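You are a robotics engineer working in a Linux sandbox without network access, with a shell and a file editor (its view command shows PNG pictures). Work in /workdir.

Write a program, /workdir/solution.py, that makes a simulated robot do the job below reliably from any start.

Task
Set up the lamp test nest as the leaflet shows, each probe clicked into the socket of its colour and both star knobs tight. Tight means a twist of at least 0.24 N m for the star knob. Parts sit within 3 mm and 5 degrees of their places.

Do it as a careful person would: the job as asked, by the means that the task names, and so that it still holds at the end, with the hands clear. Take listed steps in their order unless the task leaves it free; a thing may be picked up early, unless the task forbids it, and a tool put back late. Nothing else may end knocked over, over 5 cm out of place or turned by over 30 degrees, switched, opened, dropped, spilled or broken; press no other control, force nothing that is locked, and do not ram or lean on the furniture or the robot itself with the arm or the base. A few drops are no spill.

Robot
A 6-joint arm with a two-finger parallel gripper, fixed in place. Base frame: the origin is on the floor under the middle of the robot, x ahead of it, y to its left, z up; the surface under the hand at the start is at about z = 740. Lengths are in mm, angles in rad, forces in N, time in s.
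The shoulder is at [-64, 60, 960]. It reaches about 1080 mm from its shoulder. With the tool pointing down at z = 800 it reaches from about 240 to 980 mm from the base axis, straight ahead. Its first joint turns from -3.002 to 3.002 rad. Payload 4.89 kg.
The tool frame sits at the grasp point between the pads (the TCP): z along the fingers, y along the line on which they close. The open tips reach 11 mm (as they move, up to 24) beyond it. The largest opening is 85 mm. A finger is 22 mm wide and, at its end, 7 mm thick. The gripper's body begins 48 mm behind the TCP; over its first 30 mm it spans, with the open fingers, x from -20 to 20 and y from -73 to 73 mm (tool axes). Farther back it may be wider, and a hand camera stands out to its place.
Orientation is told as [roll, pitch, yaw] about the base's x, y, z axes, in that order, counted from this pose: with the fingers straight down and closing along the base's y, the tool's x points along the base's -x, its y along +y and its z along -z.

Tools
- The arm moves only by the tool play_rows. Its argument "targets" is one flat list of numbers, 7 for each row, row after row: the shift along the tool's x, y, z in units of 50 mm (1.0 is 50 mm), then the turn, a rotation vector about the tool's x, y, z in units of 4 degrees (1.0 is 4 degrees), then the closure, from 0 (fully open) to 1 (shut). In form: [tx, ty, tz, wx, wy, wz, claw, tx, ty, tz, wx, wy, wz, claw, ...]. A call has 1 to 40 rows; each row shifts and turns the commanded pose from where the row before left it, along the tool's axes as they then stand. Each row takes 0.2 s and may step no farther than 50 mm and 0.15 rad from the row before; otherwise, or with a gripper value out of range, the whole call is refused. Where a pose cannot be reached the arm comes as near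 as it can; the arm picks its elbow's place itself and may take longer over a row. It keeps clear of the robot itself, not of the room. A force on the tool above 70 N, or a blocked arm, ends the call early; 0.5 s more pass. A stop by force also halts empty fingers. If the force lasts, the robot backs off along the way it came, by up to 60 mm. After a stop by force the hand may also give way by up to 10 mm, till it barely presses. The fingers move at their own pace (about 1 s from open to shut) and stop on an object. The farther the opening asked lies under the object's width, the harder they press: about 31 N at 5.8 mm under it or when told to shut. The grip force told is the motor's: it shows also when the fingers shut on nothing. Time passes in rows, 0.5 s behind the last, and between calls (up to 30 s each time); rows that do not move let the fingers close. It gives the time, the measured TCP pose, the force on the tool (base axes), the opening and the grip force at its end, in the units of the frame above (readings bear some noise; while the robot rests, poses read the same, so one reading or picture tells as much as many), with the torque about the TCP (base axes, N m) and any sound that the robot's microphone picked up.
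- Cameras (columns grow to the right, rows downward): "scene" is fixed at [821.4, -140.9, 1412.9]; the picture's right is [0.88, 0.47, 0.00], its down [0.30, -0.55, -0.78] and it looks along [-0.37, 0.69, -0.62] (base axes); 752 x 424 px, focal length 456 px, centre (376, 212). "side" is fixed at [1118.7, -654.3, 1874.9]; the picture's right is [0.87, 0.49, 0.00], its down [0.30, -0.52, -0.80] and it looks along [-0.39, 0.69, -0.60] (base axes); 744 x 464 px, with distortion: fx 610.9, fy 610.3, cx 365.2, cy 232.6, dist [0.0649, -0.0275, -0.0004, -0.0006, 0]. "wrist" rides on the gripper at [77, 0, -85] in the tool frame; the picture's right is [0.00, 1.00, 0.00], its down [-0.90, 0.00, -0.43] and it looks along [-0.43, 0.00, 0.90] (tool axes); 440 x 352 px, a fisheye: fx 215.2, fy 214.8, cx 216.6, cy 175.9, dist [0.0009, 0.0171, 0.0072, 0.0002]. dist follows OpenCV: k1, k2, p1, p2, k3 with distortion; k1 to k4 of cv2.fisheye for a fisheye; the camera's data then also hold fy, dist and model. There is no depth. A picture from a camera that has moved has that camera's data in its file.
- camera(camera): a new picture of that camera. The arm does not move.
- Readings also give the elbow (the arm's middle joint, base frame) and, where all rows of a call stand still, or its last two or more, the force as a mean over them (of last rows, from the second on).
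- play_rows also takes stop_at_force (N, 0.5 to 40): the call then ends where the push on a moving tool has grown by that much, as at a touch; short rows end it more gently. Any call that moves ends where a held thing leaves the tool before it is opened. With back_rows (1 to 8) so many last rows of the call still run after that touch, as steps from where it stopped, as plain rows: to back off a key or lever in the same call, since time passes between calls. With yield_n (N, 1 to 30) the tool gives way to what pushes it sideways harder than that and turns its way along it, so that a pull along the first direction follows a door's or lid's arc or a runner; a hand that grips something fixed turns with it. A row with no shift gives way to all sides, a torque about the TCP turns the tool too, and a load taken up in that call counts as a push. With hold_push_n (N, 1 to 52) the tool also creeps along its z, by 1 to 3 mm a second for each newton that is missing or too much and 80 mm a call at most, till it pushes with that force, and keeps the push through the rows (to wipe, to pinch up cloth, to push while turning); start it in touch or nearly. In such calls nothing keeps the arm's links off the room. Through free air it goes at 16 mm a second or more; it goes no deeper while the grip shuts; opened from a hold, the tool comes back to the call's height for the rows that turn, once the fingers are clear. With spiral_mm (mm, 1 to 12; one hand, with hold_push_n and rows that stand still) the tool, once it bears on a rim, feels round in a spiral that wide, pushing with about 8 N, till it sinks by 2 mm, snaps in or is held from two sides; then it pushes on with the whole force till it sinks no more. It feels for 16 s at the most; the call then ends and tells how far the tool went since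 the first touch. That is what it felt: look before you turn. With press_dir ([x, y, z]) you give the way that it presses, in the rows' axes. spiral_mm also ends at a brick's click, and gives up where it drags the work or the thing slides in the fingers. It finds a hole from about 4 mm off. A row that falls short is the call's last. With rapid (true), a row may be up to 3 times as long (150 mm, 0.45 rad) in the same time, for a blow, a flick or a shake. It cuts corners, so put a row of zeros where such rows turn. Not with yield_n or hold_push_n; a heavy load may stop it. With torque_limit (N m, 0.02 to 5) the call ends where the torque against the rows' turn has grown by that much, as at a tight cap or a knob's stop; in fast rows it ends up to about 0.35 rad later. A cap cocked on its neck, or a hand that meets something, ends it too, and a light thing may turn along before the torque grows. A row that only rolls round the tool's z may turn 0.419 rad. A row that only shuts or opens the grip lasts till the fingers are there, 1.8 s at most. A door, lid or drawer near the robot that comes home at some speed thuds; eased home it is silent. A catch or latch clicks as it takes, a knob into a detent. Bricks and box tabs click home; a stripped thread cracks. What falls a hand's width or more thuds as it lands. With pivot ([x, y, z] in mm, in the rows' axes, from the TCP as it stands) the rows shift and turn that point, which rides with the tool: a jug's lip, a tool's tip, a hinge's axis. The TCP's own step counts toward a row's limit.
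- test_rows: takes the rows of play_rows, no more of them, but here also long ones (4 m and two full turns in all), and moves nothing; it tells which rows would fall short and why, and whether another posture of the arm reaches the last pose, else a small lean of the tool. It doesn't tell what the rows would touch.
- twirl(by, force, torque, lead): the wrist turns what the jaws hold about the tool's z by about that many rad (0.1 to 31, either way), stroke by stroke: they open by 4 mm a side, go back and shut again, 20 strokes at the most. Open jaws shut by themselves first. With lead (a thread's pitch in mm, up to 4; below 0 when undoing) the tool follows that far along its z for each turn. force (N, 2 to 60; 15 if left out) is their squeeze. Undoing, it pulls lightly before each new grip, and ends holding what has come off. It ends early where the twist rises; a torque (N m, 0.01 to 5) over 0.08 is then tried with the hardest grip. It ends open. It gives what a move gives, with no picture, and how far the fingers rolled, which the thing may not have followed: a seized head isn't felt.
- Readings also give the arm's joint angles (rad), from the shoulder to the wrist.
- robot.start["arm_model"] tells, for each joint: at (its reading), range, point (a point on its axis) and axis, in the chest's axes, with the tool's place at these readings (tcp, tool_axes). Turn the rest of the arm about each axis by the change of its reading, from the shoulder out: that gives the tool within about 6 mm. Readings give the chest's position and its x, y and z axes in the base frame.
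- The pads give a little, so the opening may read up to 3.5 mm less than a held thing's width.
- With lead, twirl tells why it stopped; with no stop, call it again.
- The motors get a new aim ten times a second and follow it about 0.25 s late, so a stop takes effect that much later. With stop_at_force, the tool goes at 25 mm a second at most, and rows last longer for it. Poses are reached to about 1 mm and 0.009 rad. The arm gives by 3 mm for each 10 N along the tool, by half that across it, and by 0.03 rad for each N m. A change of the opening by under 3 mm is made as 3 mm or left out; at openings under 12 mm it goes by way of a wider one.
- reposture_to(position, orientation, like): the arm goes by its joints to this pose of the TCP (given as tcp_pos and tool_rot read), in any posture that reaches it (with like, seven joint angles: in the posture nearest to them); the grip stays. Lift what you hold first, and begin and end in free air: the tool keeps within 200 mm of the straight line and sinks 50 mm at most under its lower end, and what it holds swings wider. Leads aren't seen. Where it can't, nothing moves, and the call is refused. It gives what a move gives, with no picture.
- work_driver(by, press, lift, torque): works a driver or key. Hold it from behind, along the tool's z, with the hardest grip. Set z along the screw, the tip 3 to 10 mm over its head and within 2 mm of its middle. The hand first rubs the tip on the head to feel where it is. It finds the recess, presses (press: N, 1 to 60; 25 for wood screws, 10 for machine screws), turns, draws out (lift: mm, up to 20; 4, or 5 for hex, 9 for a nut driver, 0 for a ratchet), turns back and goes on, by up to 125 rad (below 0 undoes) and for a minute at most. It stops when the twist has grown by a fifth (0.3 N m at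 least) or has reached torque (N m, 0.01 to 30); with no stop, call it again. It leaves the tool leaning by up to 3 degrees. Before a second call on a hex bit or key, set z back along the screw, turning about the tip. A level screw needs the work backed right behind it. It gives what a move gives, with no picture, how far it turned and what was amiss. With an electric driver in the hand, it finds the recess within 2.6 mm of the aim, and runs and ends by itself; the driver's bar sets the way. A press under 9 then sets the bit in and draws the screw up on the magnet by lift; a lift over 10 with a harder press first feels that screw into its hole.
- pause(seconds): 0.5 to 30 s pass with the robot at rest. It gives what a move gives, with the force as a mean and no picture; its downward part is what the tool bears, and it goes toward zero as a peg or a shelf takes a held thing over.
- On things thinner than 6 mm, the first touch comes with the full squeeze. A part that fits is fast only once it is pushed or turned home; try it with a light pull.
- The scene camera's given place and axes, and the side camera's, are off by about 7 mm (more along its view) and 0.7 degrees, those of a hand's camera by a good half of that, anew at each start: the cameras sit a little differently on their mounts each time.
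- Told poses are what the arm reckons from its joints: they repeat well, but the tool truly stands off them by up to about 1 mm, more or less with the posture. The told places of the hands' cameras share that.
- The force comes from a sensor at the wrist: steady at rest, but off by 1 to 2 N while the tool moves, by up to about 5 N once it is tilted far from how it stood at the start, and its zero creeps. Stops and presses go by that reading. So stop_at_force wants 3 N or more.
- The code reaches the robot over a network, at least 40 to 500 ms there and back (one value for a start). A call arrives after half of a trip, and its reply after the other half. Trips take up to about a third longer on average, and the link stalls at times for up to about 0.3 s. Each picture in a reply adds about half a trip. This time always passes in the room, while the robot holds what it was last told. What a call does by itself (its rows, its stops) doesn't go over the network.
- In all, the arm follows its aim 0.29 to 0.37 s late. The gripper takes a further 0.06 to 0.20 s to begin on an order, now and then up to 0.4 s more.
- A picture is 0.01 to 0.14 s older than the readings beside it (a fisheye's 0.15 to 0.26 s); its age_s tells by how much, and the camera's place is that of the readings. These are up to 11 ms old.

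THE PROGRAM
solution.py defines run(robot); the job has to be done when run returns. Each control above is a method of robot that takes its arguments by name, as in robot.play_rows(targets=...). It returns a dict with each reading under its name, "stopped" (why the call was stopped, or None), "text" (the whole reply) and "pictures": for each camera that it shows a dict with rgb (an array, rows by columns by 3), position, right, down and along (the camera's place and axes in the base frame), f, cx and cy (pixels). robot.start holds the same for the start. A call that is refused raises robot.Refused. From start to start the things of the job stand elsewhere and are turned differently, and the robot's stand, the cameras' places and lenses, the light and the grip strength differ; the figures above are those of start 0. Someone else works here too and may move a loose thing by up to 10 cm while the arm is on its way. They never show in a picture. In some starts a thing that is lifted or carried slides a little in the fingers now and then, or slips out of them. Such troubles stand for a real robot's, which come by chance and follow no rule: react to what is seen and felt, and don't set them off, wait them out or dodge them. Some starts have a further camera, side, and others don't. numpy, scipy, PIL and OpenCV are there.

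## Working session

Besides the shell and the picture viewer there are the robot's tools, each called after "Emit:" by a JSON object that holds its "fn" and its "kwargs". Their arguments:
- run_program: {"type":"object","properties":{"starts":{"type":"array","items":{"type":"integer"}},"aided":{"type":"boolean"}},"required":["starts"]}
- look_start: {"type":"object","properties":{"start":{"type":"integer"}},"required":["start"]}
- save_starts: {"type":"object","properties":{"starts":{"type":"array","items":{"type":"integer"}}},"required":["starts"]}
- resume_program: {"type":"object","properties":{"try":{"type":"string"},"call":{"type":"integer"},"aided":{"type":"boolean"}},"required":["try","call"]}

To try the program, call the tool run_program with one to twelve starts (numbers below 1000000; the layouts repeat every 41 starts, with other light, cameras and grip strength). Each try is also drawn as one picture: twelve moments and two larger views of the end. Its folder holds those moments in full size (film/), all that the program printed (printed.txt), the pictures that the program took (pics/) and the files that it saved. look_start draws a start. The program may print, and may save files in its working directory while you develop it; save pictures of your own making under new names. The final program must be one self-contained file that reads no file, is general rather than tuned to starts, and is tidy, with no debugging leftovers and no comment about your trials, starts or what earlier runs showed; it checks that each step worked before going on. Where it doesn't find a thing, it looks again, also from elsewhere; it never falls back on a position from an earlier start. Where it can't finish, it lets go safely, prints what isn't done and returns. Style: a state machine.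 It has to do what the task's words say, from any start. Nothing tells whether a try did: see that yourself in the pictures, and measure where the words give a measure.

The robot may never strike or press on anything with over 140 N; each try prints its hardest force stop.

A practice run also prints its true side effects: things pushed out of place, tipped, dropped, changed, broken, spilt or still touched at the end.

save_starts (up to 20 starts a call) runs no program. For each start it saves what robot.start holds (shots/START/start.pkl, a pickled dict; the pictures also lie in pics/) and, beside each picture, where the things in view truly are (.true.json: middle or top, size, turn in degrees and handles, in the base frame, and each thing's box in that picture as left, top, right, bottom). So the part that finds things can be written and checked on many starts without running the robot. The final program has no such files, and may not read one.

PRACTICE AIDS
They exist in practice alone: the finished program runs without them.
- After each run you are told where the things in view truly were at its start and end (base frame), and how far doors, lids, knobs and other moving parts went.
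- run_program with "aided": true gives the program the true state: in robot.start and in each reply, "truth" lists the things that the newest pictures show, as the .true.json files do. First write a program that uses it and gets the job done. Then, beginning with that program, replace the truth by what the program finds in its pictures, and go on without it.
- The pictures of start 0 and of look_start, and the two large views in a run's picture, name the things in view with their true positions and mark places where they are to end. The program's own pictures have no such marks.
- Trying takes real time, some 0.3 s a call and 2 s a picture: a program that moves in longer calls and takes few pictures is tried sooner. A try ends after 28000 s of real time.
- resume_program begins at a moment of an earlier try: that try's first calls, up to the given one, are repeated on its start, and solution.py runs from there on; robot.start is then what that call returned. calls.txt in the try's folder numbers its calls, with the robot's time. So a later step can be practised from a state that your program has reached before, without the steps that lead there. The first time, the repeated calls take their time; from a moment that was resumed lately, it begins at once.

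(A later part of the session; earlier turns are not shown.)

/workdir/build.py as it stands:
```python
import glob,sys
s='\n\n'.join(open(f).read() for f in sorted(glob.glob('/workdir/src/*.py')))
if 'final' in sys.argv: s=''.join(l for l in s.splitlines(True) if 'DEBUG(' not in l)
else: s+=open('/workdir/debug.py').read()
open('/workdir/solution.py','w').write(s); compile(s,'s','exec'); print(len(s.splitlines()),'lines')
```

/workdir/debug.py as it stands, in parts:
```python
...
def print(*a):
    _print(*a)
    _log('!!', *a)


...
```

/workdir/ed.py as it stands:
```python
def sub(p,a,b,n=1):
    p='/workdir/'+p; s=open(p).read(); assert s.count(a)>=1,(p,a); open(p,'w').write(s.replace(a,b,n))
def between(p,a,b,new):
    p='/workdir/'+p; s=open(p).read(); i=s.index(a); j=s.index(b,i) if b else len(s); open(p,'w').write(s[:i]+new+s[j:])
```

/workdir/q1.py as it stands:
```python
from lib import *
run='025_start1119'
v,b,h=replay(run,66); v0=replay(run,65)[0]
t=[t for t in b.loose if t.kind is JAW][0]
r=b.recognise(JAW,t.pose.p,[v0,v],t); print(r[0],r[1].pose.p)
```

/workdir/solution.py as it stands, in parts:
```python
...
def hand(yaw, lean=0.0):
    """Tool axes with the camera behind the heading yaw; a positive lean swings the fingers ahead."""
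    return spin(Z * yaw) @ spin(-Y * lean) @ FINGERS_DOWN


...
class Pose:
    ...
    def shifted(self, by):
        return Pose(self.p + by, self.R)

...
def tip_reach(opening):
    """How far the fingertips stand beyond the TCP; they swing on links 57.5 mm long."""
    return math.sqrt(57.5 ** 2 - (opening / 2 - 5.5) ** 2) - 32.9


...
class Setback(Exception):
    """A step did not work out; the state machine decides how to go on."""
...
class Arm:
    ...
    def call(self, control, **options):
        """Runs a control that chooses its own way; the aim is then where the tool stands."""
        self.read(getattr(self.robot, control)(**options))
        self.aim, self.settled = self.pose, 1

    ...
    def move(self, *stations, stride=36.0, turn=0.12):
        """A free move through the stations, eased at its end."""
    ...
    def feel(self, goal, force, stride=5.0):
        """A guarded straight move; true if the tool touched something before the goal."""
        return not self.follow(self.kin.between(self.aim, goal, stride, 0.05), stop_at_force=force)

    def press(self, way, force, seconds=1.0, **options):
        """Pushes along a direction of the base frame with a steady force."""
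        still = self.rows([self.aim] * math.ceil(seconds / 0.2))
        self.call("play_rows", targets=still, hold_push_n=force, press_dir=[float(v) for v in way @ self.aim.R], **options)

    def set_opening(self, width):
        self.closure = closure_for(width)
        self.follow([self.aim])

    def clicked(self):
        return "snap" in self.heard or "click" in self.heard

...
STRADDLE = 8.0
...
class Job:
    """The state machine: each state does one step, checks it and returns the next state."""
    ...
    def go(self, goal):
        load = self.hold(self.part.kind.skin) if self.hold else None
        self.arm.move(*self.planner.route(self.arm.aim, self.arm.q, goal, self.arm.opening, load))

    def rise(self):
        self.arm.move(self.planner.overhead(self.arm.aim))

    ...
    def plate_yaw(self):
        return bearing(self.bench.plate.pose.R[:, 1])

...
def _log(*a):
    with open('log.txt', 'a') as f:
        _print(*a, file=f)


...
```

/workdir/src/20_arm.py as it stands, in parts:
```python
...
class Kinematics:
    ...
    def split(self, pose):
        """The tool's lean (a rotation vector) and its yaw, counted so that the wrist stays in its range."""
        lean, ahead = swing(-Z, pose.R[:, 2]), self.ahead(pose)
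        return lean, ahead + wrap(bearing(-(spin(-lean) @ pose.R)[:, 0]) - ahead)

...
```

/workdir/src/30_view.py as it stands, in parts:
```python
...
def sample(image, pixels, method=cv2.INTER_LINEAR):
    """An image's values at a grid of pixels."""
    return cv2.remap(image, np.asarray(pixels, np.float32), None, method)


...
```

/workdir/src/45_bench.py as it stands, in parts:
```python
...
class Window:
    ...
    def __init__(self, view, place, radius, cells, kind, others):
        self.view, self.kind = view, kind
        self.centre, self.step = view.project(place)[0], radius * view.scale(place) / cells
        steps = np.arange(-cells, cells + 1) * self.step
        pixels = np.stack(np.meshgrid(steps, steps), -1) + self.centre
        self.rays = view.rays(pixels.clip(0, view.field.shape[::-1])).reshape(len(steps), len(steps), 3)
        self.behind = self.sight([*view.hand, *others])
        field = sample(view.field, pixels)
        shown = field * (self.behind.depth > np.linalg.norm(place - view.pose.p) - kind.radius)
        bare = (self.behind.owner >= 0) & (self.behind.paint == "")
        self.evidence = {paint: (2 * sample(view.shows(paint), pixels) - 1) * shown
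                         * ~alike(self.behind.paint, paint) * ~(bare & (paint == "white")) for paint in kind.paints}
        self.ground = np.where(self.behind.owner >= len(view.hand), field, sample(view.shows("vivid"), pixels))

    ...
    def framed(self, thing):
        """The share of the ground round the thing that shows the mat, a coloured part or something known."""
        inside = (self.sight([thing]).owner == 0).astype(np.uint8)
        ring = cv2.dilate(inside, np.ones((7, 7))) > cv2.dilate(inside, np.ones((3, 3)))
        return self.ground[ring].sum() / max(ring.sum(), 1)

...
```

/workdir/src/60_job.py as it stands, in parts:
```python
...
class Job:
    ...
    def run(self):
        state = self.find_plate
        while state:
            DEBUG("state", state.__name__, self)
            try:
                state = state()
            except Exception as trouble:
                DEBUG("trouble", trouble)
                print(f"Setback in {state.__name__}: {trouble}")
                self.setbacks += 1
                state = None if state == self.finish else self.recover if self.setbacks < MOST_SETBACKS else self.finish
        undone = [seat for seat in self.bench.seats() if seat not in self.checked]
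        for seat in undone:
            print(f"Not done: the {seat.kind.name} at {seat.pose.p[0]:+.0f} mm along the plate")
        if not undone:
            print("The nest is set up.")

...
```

Emit:
{"fn": "run_program", "kwargs": {"starts": [1110,1114,1116,1117,1121,1122,1123,1124], "aided": true}}

```text
start 1110: the program ran to its end; ended at 1163 s after 428 calls; force stops 0; side effects: none; picture: runs/026_start1110/film.png
truly, at the start (base frame, mm): rest post middle [357.0, 807.0, 759.0], turned 88.0 degrees; nest jaw middle [888.0, 296.0, 765.0], turned -106.0 degrees; rest post middle [382.0, 659.0, 759.0], turned 121.0 degrees; nest jaw middle [797.0, 170.0, 765.0], turned -101.0 degrees; blue test probe middle [498.0, 774.0, 747.0], turned 123.0 degrees; yellow test probe middle [452.0, 584.0, 747.0], turned 18.0 degrees; green test probe middle [540.0, 413.0, 747.0], turned -74.0 degrees; star knob middle [724.0, 523.0, 751.0], turned 64.0 degrees; star knob middle [959.0, 349.0, 751.0], turned 72.0 degrees; post rack middle [378.0, 711.0, 752.0], turned -45.0 degrees
truly, at the end (base frame, mm): rest post middle [621.0, 406.0, 776.0], turned 118.0 degrees; nest jaw middle [517.0, 545.0, 781.0], turned -45.0 degrees; rest post middle [548.0, 479.0, 776.0], turned 155.0 degrees; nest jaw middle [686.0, 375.0, 781.0], turned 135.0 degrees; blue test probe middle [597.0, 503.0, 778.0], turned -151.0 degrees; yellow test probe middle [621.0, 479.0, 778.0], turned 44.0 degrees; green test probe middle [645.0, 455.0, 778.0], turned 135.0 degrees; star knob middle [502.0, 559.0, 779.0], turned 102.0 degrees; star knob middle [700.0, 361.0, 779.0], turned 80.0 degrees; probe rack middle [451.0, 644.0, 752.0], turned -48.0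 degrees; leaflet middle [818.0, 661.0, 873.0], turned -53.0 degrees; post rack middle [378.0, 711.0, 752.0], turned -45.0 degrees
Setback in bring: dropped on purpose
Setback in bring: dropped on purpose
Setback in bring: dropped on purpose
Setback in bring: dropped on purpose
Setback in bring: dropped on purpose
The nest is set up.

start 1114: the program ran to its end; ended at 1242 s after 418 calls; force stops 1, the hardest at 70 N; side effects: none; picture: runs/026_start1114/film.png
truly, at the start (base frame, mm): rest post middle [606.0, 738.0, 759.0], turned 128.0 degrees; nest jaw middle [870.0, 278.0, 765.0], turned 36.0 degrees; rest post middle [281.0, 615.0, 750.0], turned -19.0 degrees; nest jaw middle [1005.0, 257.0, 765.0], turned 131.0 degrees; blue test probe middle [558.0, 771.0, 747.0], turned 55.0 degrees; yellow test probe middle [541.0, 811.0, 747.0], turned -63.0 degrees; green test probe middle [484.0, 508.0, 747.0], turned 59.0 degrees; star knob middle [816.0, 480.0, 751.0], turned -79.0 degrees; star knob middle [624.0, 362.0, 751.0], turned 74.0 degrees; probe rack middle [477.0, 683.0, 752.0], turned -45.0 degrees
truly, at the end (base frame, mm): rest post middle [582.0, 515.0, 776.0], turned 157.0 degrees; nest jaw middle [722.0, 410.0, 781.0], turned 135.0 degrees; rest post middle [656.0, 442.0, 776.0], turned -140.0 degrees; nest jaw middle [551.0, 580.0, 781.0], turned -45.0 degrees; blue test probe middle [632.0, 539.0, 778.0], turned -136.0 degrees; yellow test probe middle [656.0, 515.0, 778.0], turned -136.0 degrees; green test probe middle [680.0, 491.0, 778.0], turned 89.0 degrees; star knob middle [735.0, 396.0, 779.0], turned -72.0 degrees; star knob middle [537.0, 594.0, 779.0], turned 111.0 degrees; probe rack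 middle [477.0, 683.0, 752.0], turned -45.0 degrees; leaflet middle [903.0, 613.0, 873.0], turned -40.0 degrees; post rack middle [327.0, 674.0, 752.0], turned -36.0 degrees
Setback in bring: dropped on purpose
Setback in bring: dropped on purpose
Setback in bring: dropped on purpose
Setback in lay_aside: the arm was stopped on its way: stopped in row 5: the held thing left the tool; the commanded pose is now the measured one
Setback in bring: the arm was stopped on its way: stopped in row 6: the held thing left the tool; the commanded pose is now the measured one
The nest is set up.

start 1116: the program ran to its end; ended at 1334 s after 481 calls; force stops 0; side effects: none; picture: runs/026_start1116/film.png
truly, at the start (base frame, mm): rest post middle [298.0, 915.0, 759.0], turned 60.0 degrees; nest jaw middle [671.0, 264.0, 765.0], turned 41.0 degrees; rest post middle [556.0, 678.0, 759.0], turned 18.0 degrees; nest jaw middle [639.0, 423.0, 765.0], turned -122.0 degrees; blue test probe middle [480.0, 689.0, 747.0], turned 164.0 degrees; yellow test probe middle [459.0, 454.0, 747.0], turned -164.0 degrees; green test probe middle [250.0, 901.0, 747.0], turned -94.0 degrees; star knob middle [816.0, 253.0, 751.0], turned -25.0 degrees; star knob middle [823.0, 481.0, 751.0], turned -5.0 degrees
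truly, at the end (base frame, mm): rest post middle [515.0, 512.0, 776.0], turned 46.0 degrees; nest jaw middle [580.0, 481.0, 781.0], turned 135.0 degrees; rest post middle [441.0, 586.0, 776.0], turned 62.0 degrees; nest jaw middle [410.0, 651.0, 781.0], turned -45.0 degrees; blue test probe middle [491.0, 610.0, 778.0], turned -169.0 degrees; yellow test probe middle [515.0, 586.0, 778.0], turned 126.0 degrees; green test probe middle [539.0, 561.0, 778.0], turned -86.0 degrees; star knob middle [594.0, 467.0, 779.0], turned -1.0 degrees; star knob middle [396.0, 665.0, 779.0], turned 103.0 degrees; probe rack middle [336.0, 753.0, 752.0], turned -45.0 degrees; leaflet middle [614.0, 869.0, 873.0], turned -51.0 degrees; post rack middle [272.0, 817.0, 752.0], turned -45.0 degrees
Setback in bring: dropped on purpose
Setback in bring: dropped on purpose
Setback in bring: dropped on purpose
Setback in bring: dropped on purpose
Setback in bring: dropped on purpose
Setback in pick: the fingers closed to 0.0 mm, not on the star knob
The star knob is not where it was.
The nest is set up.

start 1117: the program ran to its end; ended at 1631 s after 636 calls; force stops 0; side effects: none; picture: runs/026_start1117/film.png
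truly, at the start (base frame, mm): rest post middle [418.0, 537.0, 759.0], turned 149.0 degrees; nest jaw middle [724.0, 346.0, 765.0], turned 171.0 degrees; rest post middle [542.0, 762.0, 759.0], turned 89.0 degrees; nest jaw middle [886.0, 412.0, 765.0], turned 100.0 degrees; blue test probe middle [497.0, 693.0, 758.0], turned 155.0 degrees; yellow test probe middle [337.0, 672.0, 747.0], turned 73.0 degrees; green test probe middle [453.0, 792.0, 747.0], turned -113.0 degrees; star knob middle [828.0, 517.0, 751.0], turned 75.0 degrees; star knob middle [686.0, 208.0, 751.0], turned -150.0 degrees
truly, at the end (base frame, mm): rest post middle [547.0, 550.0, 776.0], turned -29.0 degrees; nest jaw middle [686.0, 446.0, 781.0], turned 135.0 degrees; rest post middle [621.0, 476.0, 776.0], turned -62.0 degrees; nest jaw middle [517.0, 615.0, 781.0], turned -45.0 degrees; blue test probe middle [597.0, 574.0, 778.0], turned -146.0 degrees; yellow test probe middle [621.0, 550.0, 778.0], turned -141.0 degrees; green test probe middle [645.0, 526.0, 778.0], turned -118.0 degrees; star knob middle [502.0, 629.0, 779.0], turned 143.0 degrees; star knob middle [700.0, 431.0, 779.0], turned -83.0 degrees; probe rack middle [455.0, 687.0, 752.0], turned -58.0 degrees; leaflet middle [819.0, 750.0, 873.0], turned -49.0 degrees; post rack middle [378.0, 781.0, 752.0], turned -45.0 degrees
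Setback in bring: dropped on purpose
Setback in bring: dropped on purpose
Setback in bring: dropped on purpose
Setback in lay_aside: the arm was stopped on its way: stopped in row 4: the held thing left the tool; the commanded pose is now the measured one
Setback in bring: the arm was stopped on its way: stopped in row 14: the held thing left the tool; the commanded pose is now the measured one
Setback in bring: dropped on purpose
Setback in bring: dropped on purpose
Setback in bring: dropped on purpose
Setback in lay_aside: the arm was stopped on its way: stopped in row 6: the held thing left the tool; the commanded pose is now the measured one
Setback in bring: the arm was stopped on its way: stopped in row 6: the held thing left the tool; the commanded pose is now the measured one
The nest is set up.

start 1121: the program ran to its end; ended at 959 s after 378 calls; force stops 0; side effects: tn knob on the floor; picture: runs/026_start1121/film.png
truly, at the start (base frame, mm): rest post middle [547.0, 704.0, 759.0], turned -98.0 degrees; nest jaw middle [739.0, 453.0, 765.0], turned -156.0 degrees; rest post middle [612.0, 673.0, 759.0], turned -142.0 degrees; nest jaw middle [622.0, 279.0, 765.0], turned -117.0 degrees; blue test probe middle [463.0, 465.0, 747.0], turned 19.0 degrees; yellow test probe middle [503.0, 395.0, 747.0], turned -4.0 degrees; green test probe middle [423.0, 803.0, 747.0], turned 2.0 degrees; star knob middle [592.0, 350.0, 751.0], turned 122.0 degrees; star knob middle [881.0, 285.0, 751.0], turned -74.0 degrees; probe rack middle [371.0, 718.0, 752.0], turned -45.0 degrees; post rack middle [308.0, 781.0, 752.0], turned -45.0 degrees
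truly, at the end (base frame, mm): rest post middle [477.0, 550.0, 776.0], turned -53.0 degrees; nest jaw middle [445.0, 615.0, 781.0], turned -44.0 degrees; rest post middle [550.0, 477.0, 776.0], turned -112.0 degrees; nest jaw middle [615.0, 446.0, 781.0], turned 135.0 degrees; blue test probe middle [526.0, 574.0, 778.0], turned -122.0 degrees; yellow test probe middle [550.0, 550.0, 778.0], turned -142.0 degrees; green test probe middle [574.0, 526.0, 778.0], turned -154.0 degrees; star knob middle [431.0, 629.0, 779.0], turned 136.0 degrees; star knob middle [135.0, -1064.0, 17.0], turned 128.0 degrees; grey stock bin middle [1138.0, 389.0, 775.0], turned -49.0 degrees
Setback in bring: dropped on purpose
The star knob is not where it was.
No star knob was found.
Not done: the star knob at -140 mm along the plate
Not done: the star knob at +140 mm along the plate

start 1122: the program crashed; ended at 0 s after 0 calls; force stops 0; side effects: none; picture: runs/026_start1122/film.png
truly, at the start (base frame, mm): rest post middle [240.0, 851.0, 759.0], turned 98.0 degrees; nest jaw middle [441.0, 333.0, 765.0], turned 4.0 degrees; rest post middle [339.0, 783.0, 759.0], turned -45.0 degrees; nest jaw middle [513.0, 253.0, 765.0], turned -116.0 degrees; blue test probe middle [384.0, 774.0, 747.0], turned -28.0 degrees; yellow test probe middle [212.0, 780.0, 747.0], turned 138.0 degrees; green test probe middle [560.0, 582.0, 747.0], turned 178.0 degrees; star knob middle [714.0, 274.0, 751.0], turned 12.0 degrees; star knob middle [776.0, 236.0, 751.0], turned 72.0 degrees
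truly, at the end (base frame, mm): rest post middle [240.0, 851.0, 759.0], turned 98.0 degrees; nest jaw middle [441.0, 333.0, 765.0], turned 4.0 degrees; rest post middle [339.0, 783.0, 759.0], turned -45.0 degrees; nest jaw middle [513.0, 253.0, 765.0], turned -116.0 degrees; blue test probe middle [384.0, 774.0, 747.0], turned -28.0 degrees; yellow test probe middle [212.0, 780.0, 747.0], turned 138.0 degrees; green test probe middle [560.0, 582.0, 747.0], turned 178.0 degrees; star knob middle [714.0, 274.0, 751.0], turned 12.0 degrees; star knob middle [776.0, 236.0, 751.0], turned 72.0 degrees
Traceback (most recent call last):
  File "solution.py", line 1924, in run
    dice = np.random.default_rng(int(robot.start["tcp_pos"][0] * 10))
  File "numpy/random/_generator.pyx", line 5082, in numpy.random._generator.default_rng
  File "numpy/random/_pcg64.pyx", line 123, in numpy.random._pcg64.PCG64.__init__
  File "numpy/random/bit_generator.pyx", line 535, in numpy.random.bit_generator.BitGenerator.__init__
  File "numpy/random/bit_generator.pyx", line 315, in numpy.random.bit_generator.SeedSequence.__init__
  File "numpy/random/bit_generator.pyx", line 389, in numpy.random.bit_generator.SeedSequence.get_assembled_entropy
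  File "numpy/random/bit_generator.pyx", line 140, in numpy.random.bit_generator._coerce_to_uint32_array
  File "numpy/random/bit_generator.pyx", line 70, in numpy.random.bit_generator._int_to_uint32_array
ValueError: expected non-negative integer

start 1123: the program ran to its end; ended at 1259 s after 425 calls; force stops 1, the hardest at 70 N; side effects: none; picture: runs/026_start1123/film.png
truly, at the start (base frame, mm): rest post middle [416.0, 822.0, 759.0], turned 0.0 degrees; nest jaw middle [832.0, 481.0, 765.0], turned 26.0 degrees; rest post middle [605.0, 631.0, 759.0], turned 5.0 degrees; nest jaw middle [668.0, 225.0, 765.0], turned -113.0 degrees; blue test probe middle [364.0, 665.0, 747.0], turned -25.0 degrees; yellow test probe middle [382.0, 619.0, 747.0], turned 62.0 degrees; green test probe middle [345.0, 799.0, 747.0], turned 170.0 degrees; star knob middle [878.0, 396.0, 751.0], turned 5.0 degrees; star knob middle [820.0, 284.0, 751.0], turned -155.0 degrees
truly, at the end (base frame, mm): rest post middle [656.0, 441.0, 776.0], turned 61.0 degrees; nest jaw middle [551.0, 580.0, 781.0], turned -45.0 degrees; rest post middle [583.0, 515.0, 776.0], turned -9.0 degrees; nest jaw middle [722.0, 410.0, 781.0], turned 134.0 degrees; blue test probe middle [632.0, 539.0, 778.0], turned -151.0 degrees; yellow test probe middle [656.0, 515.0, 778.0], turned -150.0 degrees; green test probe middle [680.0, 491.0, 778.0], turned -147.0 degrees; star knob middle [537.0, 594.0, 779.0], turned 73.0 degrees; star knob middle [735.0, 396.0, 779.0], turned -149.0 degrees; probe rack middle [477.0, 682.0, 752.0], turned -45.0 degrees; leaflet middle [889.0, 670.0, 873.0], turned -50.0 degrees; post rack middle [414.0, 746.0, 752.0], turned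 -45.0 degrees
Setback in bring: dropped on purpose
Setback in bring: dropped on purpose
Setback in bring: dropped on purpose
Setback in bring: dropped on purpose
The nest is set up.

start 1124: the program ran to its end; ended at 1354 s after 454 calls; force stops 1, the hardest at 70 N; side effects: none; picture: runs/026_start1124/film.png
truly, at the start (base frame, mm): rest post middle [264.0, 561.0, 759.0], turned 13.0 degrees; nest jaw middle [689.0, 450.0, 765.0], turned 92.0 degrees; rest post middle [308.0, 657.0, 759.0], turned -120.0 degrees; nest jaw middle [559.0, 165.0, 765.0], turned 143.0 degrees; blue test probe middle [411.0, 705.0, 747.0], turned -116.0 degrees; yellow test probe middle [348.0, 806.0, 747.0], turned 170.0 degrees; green test probe middle [267.0, 621.0, 747.0], turned 9.0 degrees; star knob middle [407.0, 435.0, 751.0], turned -123.0 degrees; star knob middle [813.0, 280.0, 751.0], turned -70.0 degrees; probe rack middle [301.0, 718.0, 752.0], turned -45.0 degrees; post rack middle [237.0, 781.0, 752.0], turned -45.0 degrees
truly, at the end (base frame, mm): rest post middle [480.0, 477.0, 776.0], turned 41.0 degrees; nest jaw middle [375.0, 616.0, 781.0], turned -45.0 degrees; rest post middle [406.0, 550.0, 776.0], turned -121.0 degrees; nest jaw middle [545.0, 445.0, 781.0], turned 135.0 degrees; blue test probe middle [455.0, 574.0, 778.0], turned -160.0 degrees; yellow test probe middle [480.0, 550.0, 778.0], turned -146.0 degrees; green test probe middle [503.0, 526.0, 778.0], turned 31.0 degrees; star knob middle [361.0, 629.0, 779.0], turned -82.0 degrees; star knob middle [559.0, 431.0, 779.0], turned -135.0 degrees; probe rack middle [301.0, 718.0, 752.0], turned -45.0 degrees; leaflet middle [671.0, 721.0, 873.0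], turned -46.0 degrees; post rack middle [237.0, 781.0, 752.0], turned -45.0 degrees
Setback in bring: dropped on purpose
Setback in bring: dropped on purpose
Setback in bring: dropped on purpose
The star knob is not where it was.
Setback in bring: dropped on purpose
The nest is set up.
```

```bash
cd /workdir && export OMP_NUM_THREADS=1 OPENBLAS_NUM_THREADS=1 && grep -H "passed its limit" runs/026*/log.txt | cut -c1-60,150-240; python3 - <<'E'
from ed import sub,between
sub('src/45_bench.py','''        field = sample(view.field, pixels)
        shown = field *''','''        self.field = sample(view.field, pixels)
        shown = self.field *''')
sub('src/45_bench.py','len(view.hand), field, sample','len(view.hand), self.field, sample')
sub('src/45_bench.py','/ max(ring.sum(), 1)','/ max(self.field[ring].sum(), 0.6 * ring.sum(), 1)')
sub('src/60_job.py','''        for seat in undone:
            print(f"Not done: the {seat.kind.name} at {seat.pose.p[0]:+.0f} mm along the plate")
''','''        for seat in undone:
            status = "Put in but not checked" if seat in self.bench.seated else "Not done"
            print(f"{status}: the {seat.kind.name} at {seat.pose.p[0]:+.0f} mm along the plate")
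''')
import glob,collections
c=collections.Counter(int(d.split('start')[1])%41 for d in glob.glob('runs/0*') if int(d[5:8]) in (19,20,22,23,24,26) and 'start1122' not in d)
print([(k,c[k]) for k in range(41)])
E
python3 q1.py; python3 build.py; time timeout 560 python3 reg.py 016 019 | grep -v "bad \[\] missing \[\]"
```

```text
runs/026_start1114/log.txt:     r 196.2 [654.9, 514.6, 817.6 tool passed its limit at 70 N (the  {'heard': 'snap'}
runs/026_start1123/log.txt:     r 151.8 [655.0, 514.4, 817.4tool passed its limit at 70 N (the  {'heard': 'snap'}
runs/026_start1124/log.txt:     r 193.2 [478.8, 550.9, 817.1ool passed its limit at 70 N (the  {'heard': 'snap'}
[(0, 1), (1, 1), (2, 1), (3, 3), (4, 3), (5, 2), (6, 2), (7, 3), (8, 2), (9, 3), (10, 3), (11, 1), (12, 1), (13, 1), (14, 2), (15, 1), (16, 2), (17, 2), (18, 1), (19, 1), (20, 1), (21, 2), (22, 1), (23, 2), (24, 1), (25, 1), (26, 1), (27, 1), (28, 1), (29, 1), (30, 1), (31, 1), (32, 1), (33, 1), (34, 1), (35, 1), (36, 1), (37, 1), (38, 1), (39, 1), (40, 1)]
0.8580193397664739 [536.04 281.37 764.67]
1919 lines
real	3m56.019s
user	7m39.700s
sys	0m0.905s
```

```bash
cd /workdir && cat > e7.py <<'E'


def run(robot):
    """Development only: pushes the probes in by position steps."""
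    j = Job(robot)

    def push_in():
        self = j
        arm, home = self.arm, self.bench.home(self.seat)
        goal = Pose(home([0, 0, 15 + tip_reach(STRADDLE)]), hand(self.plate_yaw()))
        arm.set_opening(STRADDLE)
        self.go(goal.shifted(Z * 20))
        arm.heard = ""
        if not arm.feel(goal.shifted(-Z * 4), 4, 2):
            raise Setback("does not stand")
        _log('!! touch', arm.pose.p - goal.p, arm.reply['force'])
        for k in range(14):
            if arm.clicked() or arm.reply['force'][2] > 52: break
            arm.call("play_rows", targets=[0, 0, 0.5 / 50, 0, 0, 0, arm.closure] * 3, yield_n=1)
            _log('!! step', k, arm.reply['time'], arm.pose.p - goal.p, arm.reply['force'], arm.reply['moment'], arm.reply['tool_rot'], arm.stopped[:150], arm.heard)
        arm.press(-Z, 3, 0.6)
        _log('!! end', arm.pose.p - goal.p)
        arm.set_opening(STRADDLE + 8)
        arm.move(arm.aim.shifted(Z * 20), stride=7)
        self.rise()
        return self.note_seated

    j.push_in = push_in
    j.check = j.finish
    j.run()
E
python3 build.py && cat e7.py >> solution.py
```

```text
1919 lines
```

Emit:
{"fn": "run_program", "kwargs": {"starts": [1122,1123], "aided": true}}

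```text
start 1122: the program ran to its end; ended at 379 s after 189 calls; force stops 0; side effects: none; picture: runs/027_start1122/film.png
truly, at the start (base frame, mm): rest post middle [240.0, 851.0, 759.0], turned 98.0 degrees; nest jaw middle [441.0, 333.0, 765.0], turned 4.0 degrees; rest post middle [339.0, 783.0, 759.0], turned -45.0 degrees; nest jaw middle [513.0, 253.0, 765.0], turned -116.0 degrees; blue test probe middle [384.0, 774.0, 747.0], turned -28.0 degrees; yellow test probe middle [212.0, 780.0, 747.0], turned 138.0 degrees; green test probe middle [560.0, 582.0, 747.0], turned 178.0 degrees; star knob middle [714.0, 274.0, 751.0], turned 12.0 degrees; star knob middle [776.0, 236.0, 751.0], turned 72.0 degrees
truly, at the end (base frame, mm): rest post middle [240.0, 851.0, 759.0], turned 98.0 degrees; nest jaw middle [441.0, 333.0, 765.0], turned 4.0 degrees; rest post middle [339.0, 783.0, 759.0], turned -45.0 degrees; nest jaw middle [513.0, 253.0, 765.0], turned -116.0 degrees; blue test probe middle [491.0, 538.0, 784.0], turned -138.0 degrees; yellow test probe middle [514.0, 515.0, 783.0], turned -147.0 degrees; green test probe middle [539.0, 491.0, 783.0], turned 26.0 degrees; star knob middle [714.0, 274.0, 751.0], turned 12.0 degrees; star knob middle [776.0, 236.0, 751.0], turned 72.0 degrees; leaflet middle [645.0, 785.0, 873.0], turned -42.0 degrees; probe rack middle [336.0, 682.0, 752.0], turned -45.0 degrees; post rack middle [272.0, 746.0, 752.0], turned -45.0 degrees
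Setback in pick: the fingers closed to 0.0 mm, not on the green probe
The green probe is not where it was.
Put in but not checked: the yellow probe at +0 mm along the plate
Put in but not checked: the blue probe at -34 mm along the plate
Put in but not checked: the green probe at +34 mm along the plate
Not done: the rest post at -52 mm along the plate
Not done: the rest post at +52 mm along the plate
Not done: the nest jaw at -120 mm along the plate
Not done: the nest jaw at +120 mm along the plate
Not done: the star knob at -140 mm along the plate
Not done: the star knob at +140 mm along the plate

start 1123: the program ran to its end; ended at 362 s after 168 calls; force stops 0; side effects: none; picture: runs/027_start1123/film.png
truly, at the start (base frame, mm): rest post middle [416.0, 822.0, 759.0], turned 0.0 degrees; nest jaw middle [832.0, 481.0, 765.0], turned 26.0 degrees; rest post middle [605.0, 631.0, 759.0], turned 5.0 degrees; nest jaw middle [668.0, 225.0, 765.0], turned -113.0 degrees; blue test probe middle [364.0, 665.0, 747.0], turned -25.0 degrees; yellow test probe middle [382.0, 619.0, 747.0], turned 62.0 degrees; green test probe middle [345.0, 799.0, 747.0], turned 170.0 degrees; star knob middle [878.0, 396.0, 751.0], turned 5.0 degrees; star knob middle [820.0, 284.0, 751.0], turned -155.0 degrees
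truly, at the end (base frame, mm): rest post middle [416.0, 822.0, 759.0], turned 0.0 degrees; nest jaw middle [832.0, 481.0, 765.0], turned 26.0 degrees; rest post middle [605.0, 631.0, 759.0], turned 5.0 degrees; nest jaw middle [668.0, 225.0, 765.0], turned -113.0 degrees; blue test probe middle [632.0, 538.0, 783.0], turned -151.0 degrees; yellow test probe middle [656.0, 515.0, 783.0], turned -142.0 degrees; green test probe middle [681.0, 491.0, 783.0], turned -109.0 degrees; star knob middle [878.0, 396.0, 751.0], turned 5.0 degrees; star knob middle [820.0, 284.0, 751.0], turned -155.0 degrees; leaflet middle [889.0, 670.0, 873.0], turned -50.0 degrees; probe rack middle [477.0, 682.0, 752.0], turned -45.0 degrees; post rack middle [414.0, 746.0, 752.0], turned -45.0 degrees
Put in but not checked: the yellow probe at +0 mm along the plate
Put in but not checked: the blue probe at -34 mm along the plate
Put in but not checked: the green probe at +34 mm along the plate
Not done: the rest post at -52 mm along the plate
Not done: the rest post at +52 mm along the plate
Not done: the nest jaw at -120 mm along the plate
Not done: the nest jaw at +120 mm along the plate
Not done: the star knob at -140 mm along the plate
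Not done: the star knob at +140 mm along the plate
```

```bash
cd /workdir && grep -h '!! \(step\|touch\|end\|Set\)' runs/027*/log.txt | cut -c1-200
```

```text
!! touch [-0.   0.7  2.9] [-0.1, 0.0, 0.8]
!! step 0 141.6 [-0.   0.7  2.8] [0.0, -0.5, 3.0] [0.06, 0.03, 0.02] [0.001, -0.004, 0.792]    
!! step 1 142.9 [-0.   0.7  2.8] [-0.4, -0.3, 3.1] [0.02, -0.02, 0.02] [0.001, -0.004, 0.792]     
!! step 2 144.2 [-0.   0.7  2.8] [0.1, -0.4, 3.2] [0.03, 0.06, 0.02] [0.001, -0.004, 0.792]      
!! step 3 145.5 [-0.   0.7  2.8] [-0.3, -0.3, 3.3] [0.01, 0.01, 0.02] [0.001, -0.004, 0.792]       
!! step 4 146.8 [-0.7  0.1  3. ] [1.0, -0.6, 0.5] [0.08, 0.07, 0.03] [0.0, -0.004, 0.792]        
!! step 5 148.1 [-0.6  0.1  2.9] [0.5, -0.7, 2.9] [0.08, 0.05, 0.02] [0.0, -0.004, 0.792]         
!! step 6 149.4 [-0.6  0.1  2.9] [0.5, -0.7, 2.9] [0.08, 0.03, 0.03] [0.0, -0.004, 0.792]          
!! step 7 150.7 [-0.6  0.1  2.9] [0.8, -0.9, 2.9] [0.1, 0.08, 0.03] [0.0, -0.004, 0.792]           
!! step 8 152.0 [-0.6  0.   2.9] [1.1, -0.7, 2.8] [0.07, 0.11, 0.02] [0.0, -0.004, 0.792]            
!! step 9 153.3 [-0.5 -0.6  2.9] [0.3, 0.2, 2.9] [0.08, 0.11, 0.02] [0.001, -0.004, 0.792]             
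!! step 10 154.6 [-0.5 -0.6  2.9] [0.5, -0.7, 2.9] [0.09, 0.12, 0.01] [0.001, -0.004, 0.792]              
!! step 11 155.9 [-0.5 -0.6  2.9] [0.4, -0.5, 3.1] [0.1, 0.1, 0.01] [0.001, -0.004, 0.792]               
!! step 12 157.2 [-0.6 -0.6  3. ] [0.7, -0.3, 1.0] [0.09, 0.09, 0.01] [0.001, -0.002, 0.792]                
!! step 13 158.5 [-0.6 -0.5  2.9] [0.4, -0.4, 2.9] [0.08, 0.1, 0.01] [0.001, -0.004, 0.792]                 
!! end [-0.6 -0.5  2.9]
!! touch [0.  0.1 4.6] [0.6, 0.0, 0.8]
!! step 0 246.9 [0.  0.1 4.5] [0.7, -0.1, 2.6] [0.04, 0.13, 0.01] [0.004, 0.0, 0.789]    
!! step 1 248.2 [0.  0.1 4.5] [0.5, -0.2, 2.5] [0.05, 0.11, 0.0] [0.004, 0.0, 0.789]     
!! step 2 249.5 [0.  0.1 4.5] [0.7, 0.0, 2.8] [0.04, 0.15, 0.01] [0.004, 0.0, 0.789]      
!! step 3 250.8 [-0.1  0.1  4.5] [0.7, 0.0, 2.3] [0.05, 0.13, 0.01] [0.004, 0.0, 0.789]       
!! step 4 252.1 [-0.1  0.1  4.5] [0.6, -0.1, 2.7] [0.05, 0.13, 0.0] [0.004, 0.0, 0.789]        
!! step 5 253.4 [-0.1  0.1  4.6] [0.9, -0.1, 1.0] [0.06, 0.12, 0.01] [0.004, 0.0, 0.789]         
!! step 6 254.7 [-0.1  0.2  4.5] [0.4, -0.3, 2.7] [0.06, 0.09, 0.01] [0.004, 0.0, 0.789]          
!! step 7 256.0 [-0.1  0.2  4.5] [0.6, 0.0, 2.7] [0.02, 0.11, 0.01] [0.004, 0.0, 0.789]           
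!! step 8 257.3 [-0.1  0.2  4.5] [0.6, -0.3, 2.9] [0.07, 0.09, 0.0] [0.004, 0.0, 0.789]            
!! step 9 258.6 [-0.1  0.2  4.5] [0.7, -0.2, 2.7] [0.07, 0.14, 0.01] [0.004, 0.0, 0.789]             
!! step 10 259.9 [-0.1  0.2  4.5] [0.5, -0.3, 2.7] [0.07, 0.11, 0.0] [0.004, 0.0, 0.789]              
!! step 11 261.2 [-0.1  0.2  4.5] [0.6, -0.2, 2.9] [0.07, 0.12, 0.01] [0.004, 0.0, 0.789]               
!! step 12 262.5 [-0.5  0.6  4.3] [1.4, -1.2, 3.2] [0.05, 0.14, 0.01] [0.002, 0.0, 0.789]                
!! step 13 263.8 [-0.5  0.6  4.3] [1.0, -0.3, 3.4] [0.01, 0.16, 0.0] [0.002, 0.0, 0.789]                 
!! end [-0.4  0.6  4.3]
!! Setback in pick: the fingers closed to 0.0 mm, not on the green probe
!! touch [0.4 0.1 4.3] [0.4, -0.6, 0.8]
!! step 0 353.5 [0.4 0.1 4.2] [0.0, -1.0, 2.0] [0.16, 0.08, 0.01] [-0.002, 0.003, 0.784]    
!! step 1 354.8 [0.4 0.2 4.2] [0.1, -1.2, 2.3] [0.2, 0.09, 0.02] [-0.002, 0.003, 0.784]     
!! step 2 356.1 [0.4 0.2 4.2] [0.1, -1.0, 1.9] [0.2, 0.1, 0.01] [-0.002, 0.003, 0.784]      
!! step 3 357.4 [0.4 0.2 4.2] [-0.1, -0.9, 2.3] [0.2, 0.07, 0.02] [-0.002, 0.003, 0.784]       
!! step 4 358.6 [0.3 0.2 4.2] [-0.3, -0.8, 2.4] [0.19, 0.04, 0.02] [0.0, 0.003, 0.784]        
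!! step 5 359.9 [0.3 0.2 4.2] [0.0, -1.0, 2.4] [0.21, 0.09, 0.02] [0.0, 0.003, 0.784]         
!! step 6 361.3 [-0.9  0.5  4.1] [-0.4, -0.7, 2.4] [0.12, 0.02, 0.01] [-0.002, 0.003, 0.784]          
!! step 7 362.6 [-0.9  0.4  4.2] [0.3, -0.9, 0.1] [0.14, 0.02, 0.01] [-0.002, 0.003, 0.784]           
!! step 8 363.9 [-0.8  0.4  4.2] [-0.2, -0.9, 1.8] [0.13, -0.01, 0.02] [-0.002, 0.003, 0.784]            
!! step 9 365.2 [-0.8  0.4  4.2] [0.1, -0.7, 2.2] [0.1, 0.03, 0.02] [-0.002, 0.003, 0.784]             
!! step 10 366.5 [-0.8  0.4  4.2] [0.1, -0.5, 2.3] [0.08, 0.03, 0.02] [-0.002, 0.003, 0.784]              
!! step 11 367.8 [-0.8  0.4  4.2] [0.3, -0.7, 2.5] [0.11, 0.05, 0.01] [-0.002, 0.003, 0.784]               
!! step 12 369.1 [-0.8  0.4  4.2] [0.2, -0.6, 2.4] [0.09, 0.03, 0.01] [-0.002, 0.003, 0.784]                
!! step 13 370.4 [-0.9  0.4  4.2] [0.2, -0.5, 0.4] [0.1, 0.0, 0.01] [-0.002, 0.003, 0.784]                 
!! end [-0.7  0.5  4.1]
!! touch [-0.  -0.   4.4] [-0.1, -0.3, 1.5]
!! step 0 141.8 [-0.  -0.   4.4] [-0.2, -0.2, 3.4] [0.02, -0.02, 0.02] [0.002, 0.005, 0.791]    
!! step 1 143.3 [-0.1 -0.   4.4] [-0.1, -0.3, 3.1] [0.04, 0.0, 0.03] [0.002, 0.005, 0.791]     
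!! step 2 144.9 [-0.1 -0.   4.4] [-0.2, -0.4, 3.0] [0.04, -0.02, 0.03] [0.002, 0.005, 0.791]      
!! step 3 146.5 [-0.1 -0.   4.4] [-0.4, -0.4, 3.4] [0.03, -0.04, 0.02] [0.002, 0.005, 0.791]       
!! step 4 148.0 [-0.1 -0.   4.4] [-0.3, -0.6, 3.2] [0.07, -0.03, 0.02] [0.002, 0.005, 0.791]        
!! step 5 149.5 [-0.1 -0.   4.4] [-0.4, 0.1, 3.4] [-0.02, -0.03, 0.02] [0.002, 0.005, 0.791]         
!! step 6 151.0 [-0.6 -0.8  4.7] [0.1, 0.4, 1.2] [0.01, 0.01, 0.03] [0.002, 0.005, 0.791]          
!! step 7 152.5 [-0.6 -0.8  4.6] [-0.1, 0.0, 3.1] [0.01, -0.01, 0.03] [0.002, 0.005, 0.791]           
!! step 8 154.0 [-0.6 -0.9  4.6] [0.3, 0.0, 3.3] [0.01, 0.04, 0.02] [0.002, 0.005, 0.791]            
!! step 9 155.5 [-0.6 -0.9  4.6] [-0.4, -0.4, 3.3] [0.06, -0.04, 0.01] [0.002, 0.005, 0.791]             
!! step 10 157.0 [-0.6 -0.9  4.6] [-0.1, -0.3, 3.2] [0.06, -0.02, 0.02] [0.002, 0.005, 0.791]              
!! step 11 158.6 [-0.6 -0.9  4.6] [-0.1, -0.4, 3.4] [0.06, 0.0, 0.02] [0.002, 0.005, 0.791]               
!! step 12 160.2 [-0.6 -0.9  4.6] [0.0, -0.4, 3.2] [0.05, 0.01, 0.01] [0.002, 0.005, 0.791]                
!! step 13 161.7 [-0.7 -0.9  4.7] [0.0, 0.2, 1.1] [-0.01, -0.02, 0.03] [0.002, 0.005, 0.791]                 
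!! end [-0.7 -0.9  4.6]
!! touch [0.8 0.9 3.7] [0.3, -0.2, 0.8]
!! step 0 221.5 [0.7 0.8 3.7] [0.2, -0.5, 2.8] [0.05, 0.06, 0.01] [0.002, 0.002, 0.791]    
!! step 1 223.0 [0.1 0.2 3.9] [-0.2, -0.9, 2.9] [0.09, 0.04, 0.0] [0.002, 0.002, 0.791]     
!! step 2 224.6 [0.1 0.3 3.9] [0.2, -0.6, 3.0] [0.07, 0.08, 0.0] [0.002, 0.002, 0.791]      
!! step 3 226.1 [0.1 0.3 3.9] [0.2, -0.7, 2.6] [0.1, 0.07, 0.01] [0.002, 0.0, 0.791]       
!! step 4 227.6 [0.1 0.3 3.9] [0.0, -0.4, 3.0] [0.06, 0.03, 0.0] [0.002, 0.0, 0.791]        
!! step 5 229.1 [0.1 0.3 3.9] [0.0, -0.6, 3.1] [0.09, 0.03, 0.01] [0.002, 0.0, 0.791]         
!! step 6 230.5 [0.1 0.3 3.9] [0.0, -0.3, 3.0] [0.06, 0.05, 0.01] [0.002, 0.0, 0.791]          
!! step 7 232.0 [-0.7  0.   3.6] [0.2, -0.6, 2.4] [0.06, 0.04, 0.0] [0.002, 0.0, 0.791]           
!! step 8 233.7 [-0.6  0.   3.7] [0.7, -0.3, 0.8] [0.07, 0.04, 0.01] [0.002, 0.002, 0.791]            
!! step 9 235.2 [-0.6  0.1  3.6] [0.5, -0.2, 2.4] [0.06, 0.03, 0.01] [0.002, 0.0, 0.791]             
!! step 10 236.7 [-0.5  0.1  3.6] [0.4, -0.2, 3.1] [0.06, 0.01, 0.01] [0.002, 0.0, 0.791]              
!! step 11 238.2 [-0.6  0.1  3.7] [0.4, -0.5, 1.3] [0.11, 0.01, 0.01] [0.002, 0.002, 0.791]               
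!! step 12 239.7 [-0.5  0.1  3.6] [0.3, -0.4, 2.7] [0.07, 0.01, 0.0] [0.002, 0.0, 0.791]                
!! step 13 241.2 [-0.5  0.1  3.6] [0.4, -0.4, 2.9] [0.09, 0.01, 0.01] [0.002, 0.0, 0.791]                 
!! end [-0.5  0.1  3.6]
!! touch [-0.6 -0.4  4. ] [0.1, -0.4, 1.3]
!! step 0 332.8 [-0.6 -0.4  4. ] [-0.2, -0.2, 2.8] [0.03, -0.01, 0.0] [0.004, 0.007, 0.787]    
!! step 1 334.3 [-0.6 -0.4  4. ] [0.0, -0.1, 2.7] [0.01, 0.03, 0.01] [0.004, 0.007, 0.787]     
!! step 2 335.8 [-0.6 -0.5  4. ] [0.0, -0.7, 2.8] [0.09, 0.03, 0.0] [0.004, 0.007, 0.787]      
!! step 3 337.4 [-0.6 -0.5  4. ] [-0.1, -0.5, 2.6] [0.07, 0.01, 0.0] [0.004, 0.007, 0.787]       
!! step 4 338.9 [-0.6 -0.5  4. ] [0.0, -0.4, 2.6] [0.05, 0.03, 0.0] [0.004, 0.007, 0.787]        
!! step 5 340.4 [-0.6 -0.5  4. ] [-0.1, -0.3, 2.5] [0.04, 0.01, 0.0] [0.004, 0.007, 0.787]         
!! step 6 341.9 [-0.6 -0.5  4. ] [0.0, -0.3, 2.6] [0.03, 0.02, 0.0] [0.004, 0.007, 0.787]          
!! step 7 343.4 [-1.3 -1.2  4.3] [0.0, 0.1, 0.8] [0.08, 0.0, 0.01] [0.004, 0.007, 0.787]           
!! step 8 344.9 [-1.3 -1.2  4.2] [0.2, -0.2, 2.5] [0.05, 0.03, 0.01] [0.004, 0.007, 0.787]            
!! step 9 346.4 [-1.3 -1.2  4.2] [0.0, 0.0, 2.6] [0.03, -0.02, 0.01] [0.004, 0.007, 0.787]             
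!! step 10 347.9 [-1.3 -1.2  4.2] [-0.3, -0.3, 2.8] [0.07, -0.05, 0.0] [0.004, 0.007, 0.787]              
!! step 11 349.4 [-1.3 -1.2  4.2] [-0.1, -0.3, 2.7] [0.07, -0.02, 0.01] [0.004, 0.007, 0.787]               
!! step 12 350.9 [-1.3 -1.2  4.2] [0.2, 0.0, 2.7] [0.03, 0.02, 0.01] [0.004, 0.007, 0.787]                
!! step 13 352.4 [-1.3 -1.2  4.2] [0.0, -0.2, 2.5] [0.05, 0.0, 0.01] [0.004, 0.007, 0.787]                 
!! end [-1.3 -1.2  4.2]
```

```bash
cd /workdir && python3 - <<'E'
from ed import sub
sub('e7.py','for k in range(14):','for k in (5, 6.5, 8, 9.5, 11, 13, 15, 17):')
sub('e7.py','targets=[0, 0, 0.5 / 50, 0, 0, 0, arm.closure] * 3','targets=[0, 0, k / 6 / 50, 0, 0, 0, arm.closure] * 6')
sub('e7.py',"arm.reply['moment'], arm.reply['tool_rot'], arm.stopped[:150], arm.heard)","arm.stopped[:80], arm.heard.strip())")
E
python3 build.py && cat e7.py >> solution.py
```

```text
1919 lines
```

Emit:
{"fn": "run_program", "kwargs": {"starts": [1124,1123], "aided": true}}

```text
start 1124: the program ran to its end; ended at 362 s after 153 calls; force stops 1, the hardest at 70 N; side effects: none; picture: runs/028_start1124/film.png
truly, at the start (base frame, mm): rest post middle [264.0, 561.0, 759.0], turned 13.0 degrees; nest jaw middle [689.0, 450.0, 765.0], turned 92.0 degrees; rest post middle [308.0, 657.0, 759.0], turned -120.0 degrees; nest jaw middle [559.0, 165.0, 765.0], turned 143.0 degrees; blue test probe middle [411.0, 705.0, 747.0], turned -116.0 degrees; yellow test probe middle [348.0, 806.0, 747.0], turned 170.0 degrees; green test probe middle [267.0, 621.0, 747.0], turned 9.0 degrees; star knob middle [407.0, 435.0, 751.0], turned -123.0 degrees; star knob middle [813.0, 280.0, 751.0], turned -70.0 degrees; probe rack middle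 [301.0, 718.0, 752.0], turned -45.0 degrees; post rack middle [237.0, 781.0, 752.0], turned -45.0 degrees
truly, at the end (base frame, mm): rest post middle [264.0, 561.0, 759.0], turned 13.0 degrees; nest jaw middle [689.0, 450.0, 765.0], turned 92.0 degrees; rest post middle [308.0, 657.0, 759.0], turned -120.0 degrees; nest jaw middle [559.0, 165.0, 765.0], turned 143.0 degrees; blue test probe middle [456.0, 574.0, 778.0], turned -162.0 degrees; yellow test probe middle [479.0, 550.0, 778.0], turned -145.0 degrees; green test probe middle [504.0, 526.0, 778.0], turned 31.0 degrees; star knob middle [407.0, 435.0, 751.0], turned -123.0 degrees; star knob middle [813.0, 280.0, 751.0], turned -70.0 degrees; leaflet middle [671.0, 721.0, 873.0], turned -46.0 degrees; probe rack middle [301.0, 718.0, 752.0], turned -45.0 degrees; post rack middle [237.0, 781.0, 752.0], turned -45.0 degrees
Put in but not checked: the yellow probe at +0 mm along the plate
Put in but not checked: the blue probe at -34 mm along the plate
Put in but not checked: the green probe at +34 mm along the plate
Not done: the rest post at -52 mm along the plate
Not done: the rest post at +52 mm along the plate
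Not done: the nest jaw at -120 mm along the plate
Not done: the nest jaw at +120 mm along the plate
Not done: the star knob at -140 mm along the plate
Not done: the star knob at +140 mm along the plate

start 1123: the program ran to its end; ended at 324 s after 136 calls; force stops 0; side effects: none; picture: runs/028_start1123/film.png
truly, at the start (base frame, mm): rest post middle [416.0, 822.0, 759.0], turned 0.0 degrees; nest jaw middle [832.0, 481.0, 765.0], turned 26.0 degrees; rest post middle [605.0, 631.0, 759.0], turned 5.0 degrees; nest jaw middle [668.0, 225.0, 765.0], turned -113.0 degrees; blue test probe middle [364.0, 665.0, 747.0], turned -25.0 degrees; yellow test probe middle [382.0, 619.0, 747.0], turned 62.0 degrees; green test probe middle [345.0, 799.0, 747.0], turned 170.0 degrees; star knob middle [878.0, 396.0, 751.0], turned 5.0 degrees; star knob middle [820.0, 284.0, 751.0], turned -155.0 degrees
truly, at the end (base frame, mm): rest post middle [416.0, 822.0, 759.0], turned 0.0 degrees; nest jaw middle [832.0, 481.0, 765.0], turned 26.0 degrees; rest post middle [605.0, 631.0, 759.0], turned 5.0 degrees; nest jaw middle [668.0, 225.0, 765.0], turned -113.0 degrees; blue test probe middle [632.0, 539.0, 778.0], turned -155.0 degrees; yellow test probe middle [656.0, 515.0, 778.0], turned -144.0 degrees; green test probe middle [680.0, 491.0, 778.0], turned -131.0 degrees; star knob middle [878.0, 396.0, 751.0], turned 5.0 degrees; star knob middle [820.0, 284.0, 751.0], turned -155.0 degrees; leaflet middle [889.0, 670.0, 873.0], turned -50.0 degrees; probe rack middle [477.0, 682.0, 752.0], turned -45.0 degrees; post rack middle [414.0, 746.0, 752.0], turned -45.0 degrees
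Put in but not checked: the yellow probe at +0 mm along the plate
Put in but not checked: the blue probe at -34 mm along the plate
Put in but not checked: the green probe at +34 mm along the plate
Not done: the rest post at -52 mm along the plate
Not done: the rest post at +52 mm along the plate
Not done: the nest jaw at -120 mm along the plate
Not done: the nest jaw at +120 mm along the plate
Not done: the star knob at -140 mm along the plate
Not done: the star knob at +140 mm along the plate
```

```bash
cd /workdir && grep -h '!! \(step\|touch\|end\|Set\)' runs/028*/log.txt | cut -c1-170
```

```text
!! touch [0.1 0.2 4.7] [0.1, -0.6, 1.3]
!! step 5 139.9 [0.4 0.1 4.4] [-0.2, -0.2, 9.7]  
!! step 6.5 142.0 [0.4 0.6 3.8] [-1.6, -2.1, 20.4]  
!! step 8 144.2 [-0.4 -0.1 -0.9] [-1.6, -1.2, 25.7]  snap
!! end [-1.1 -0.6 -0.7]
!! touch [ 0.3 -0.1  4.4] [0.6, 0.0, 1.3]
!! step 5 206.2 [1.3 0.2 3.8] [-0.5, -1.0, 10.2]  
!! step 6.5 208.4 [ 0.5  0.2 -0.5] [-0.2, -1.1, 13.3]  snap
!! end [ 0.4 -0.2 -0.3]
!! touch [ 0.3 -0.3  4.5] [0.0, 0.0, 0.8]
!! step 5 309.3 [ 0.3 -0.4  4.2] [-2.5, -1.3, 9.8]  
!! step 6.5 311.5 [-0.  -0.1  2.9] [-1.4, -1.6, 19.1]  
!! step 8 313.6 [-0.7 -0.8 -0.8] [-1.6, -0.1, 25.7]  snap
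!! end [-1.9 -1.4 -0.3]
!! touch [-0.2  0.6  4.6] [-0.6, -0.2, 1.2]
!! step 5 182.2 [-0.2  0.5  4.3] [-2.4, -2.0, 11.2]  
!! step 6.5 184.3 [-0.5  0.1  2.9] [-1.3, -0.3, 20.6]  
!! step 8 186.4 [-1.4 -0.6 -1.1] [-1.5, -1.1, 28.3]  snap
!! end [-1.5 -0.8 -0.6]
!! touch [0.4 0.6 4.4] [-0.6, 0.6, 0.6]
!! step 5 284.8 [0.3 0.4 4. ] [-0.4, 1.0, 10.5]  
!! step 6.5 286.9 [1.  1.1 3.4] [-1.8, 0.0, 20.5]  
!! step 8 288.9 [ 0.2  0.5 -0.8] [-0.3, -0.1, 2.0] stopped in row 6: the force on the tool passed its limit at 70 N (the readings a snap
!! end [-0.   0.6 -0.8]
!! touch [0.3 0.5 4.2] [0.1, 0.3, 0.6]
!! step 5 350.2 [0.8 1.  3.9] [-0.7, -0.4, 8.4]  
!! step 6.5 352.4 [ 0.7  0.8 -0.8] [-1.5, 0.0, 13.0]  snap
!! end [ 0.4  0.7 -0.6]
```

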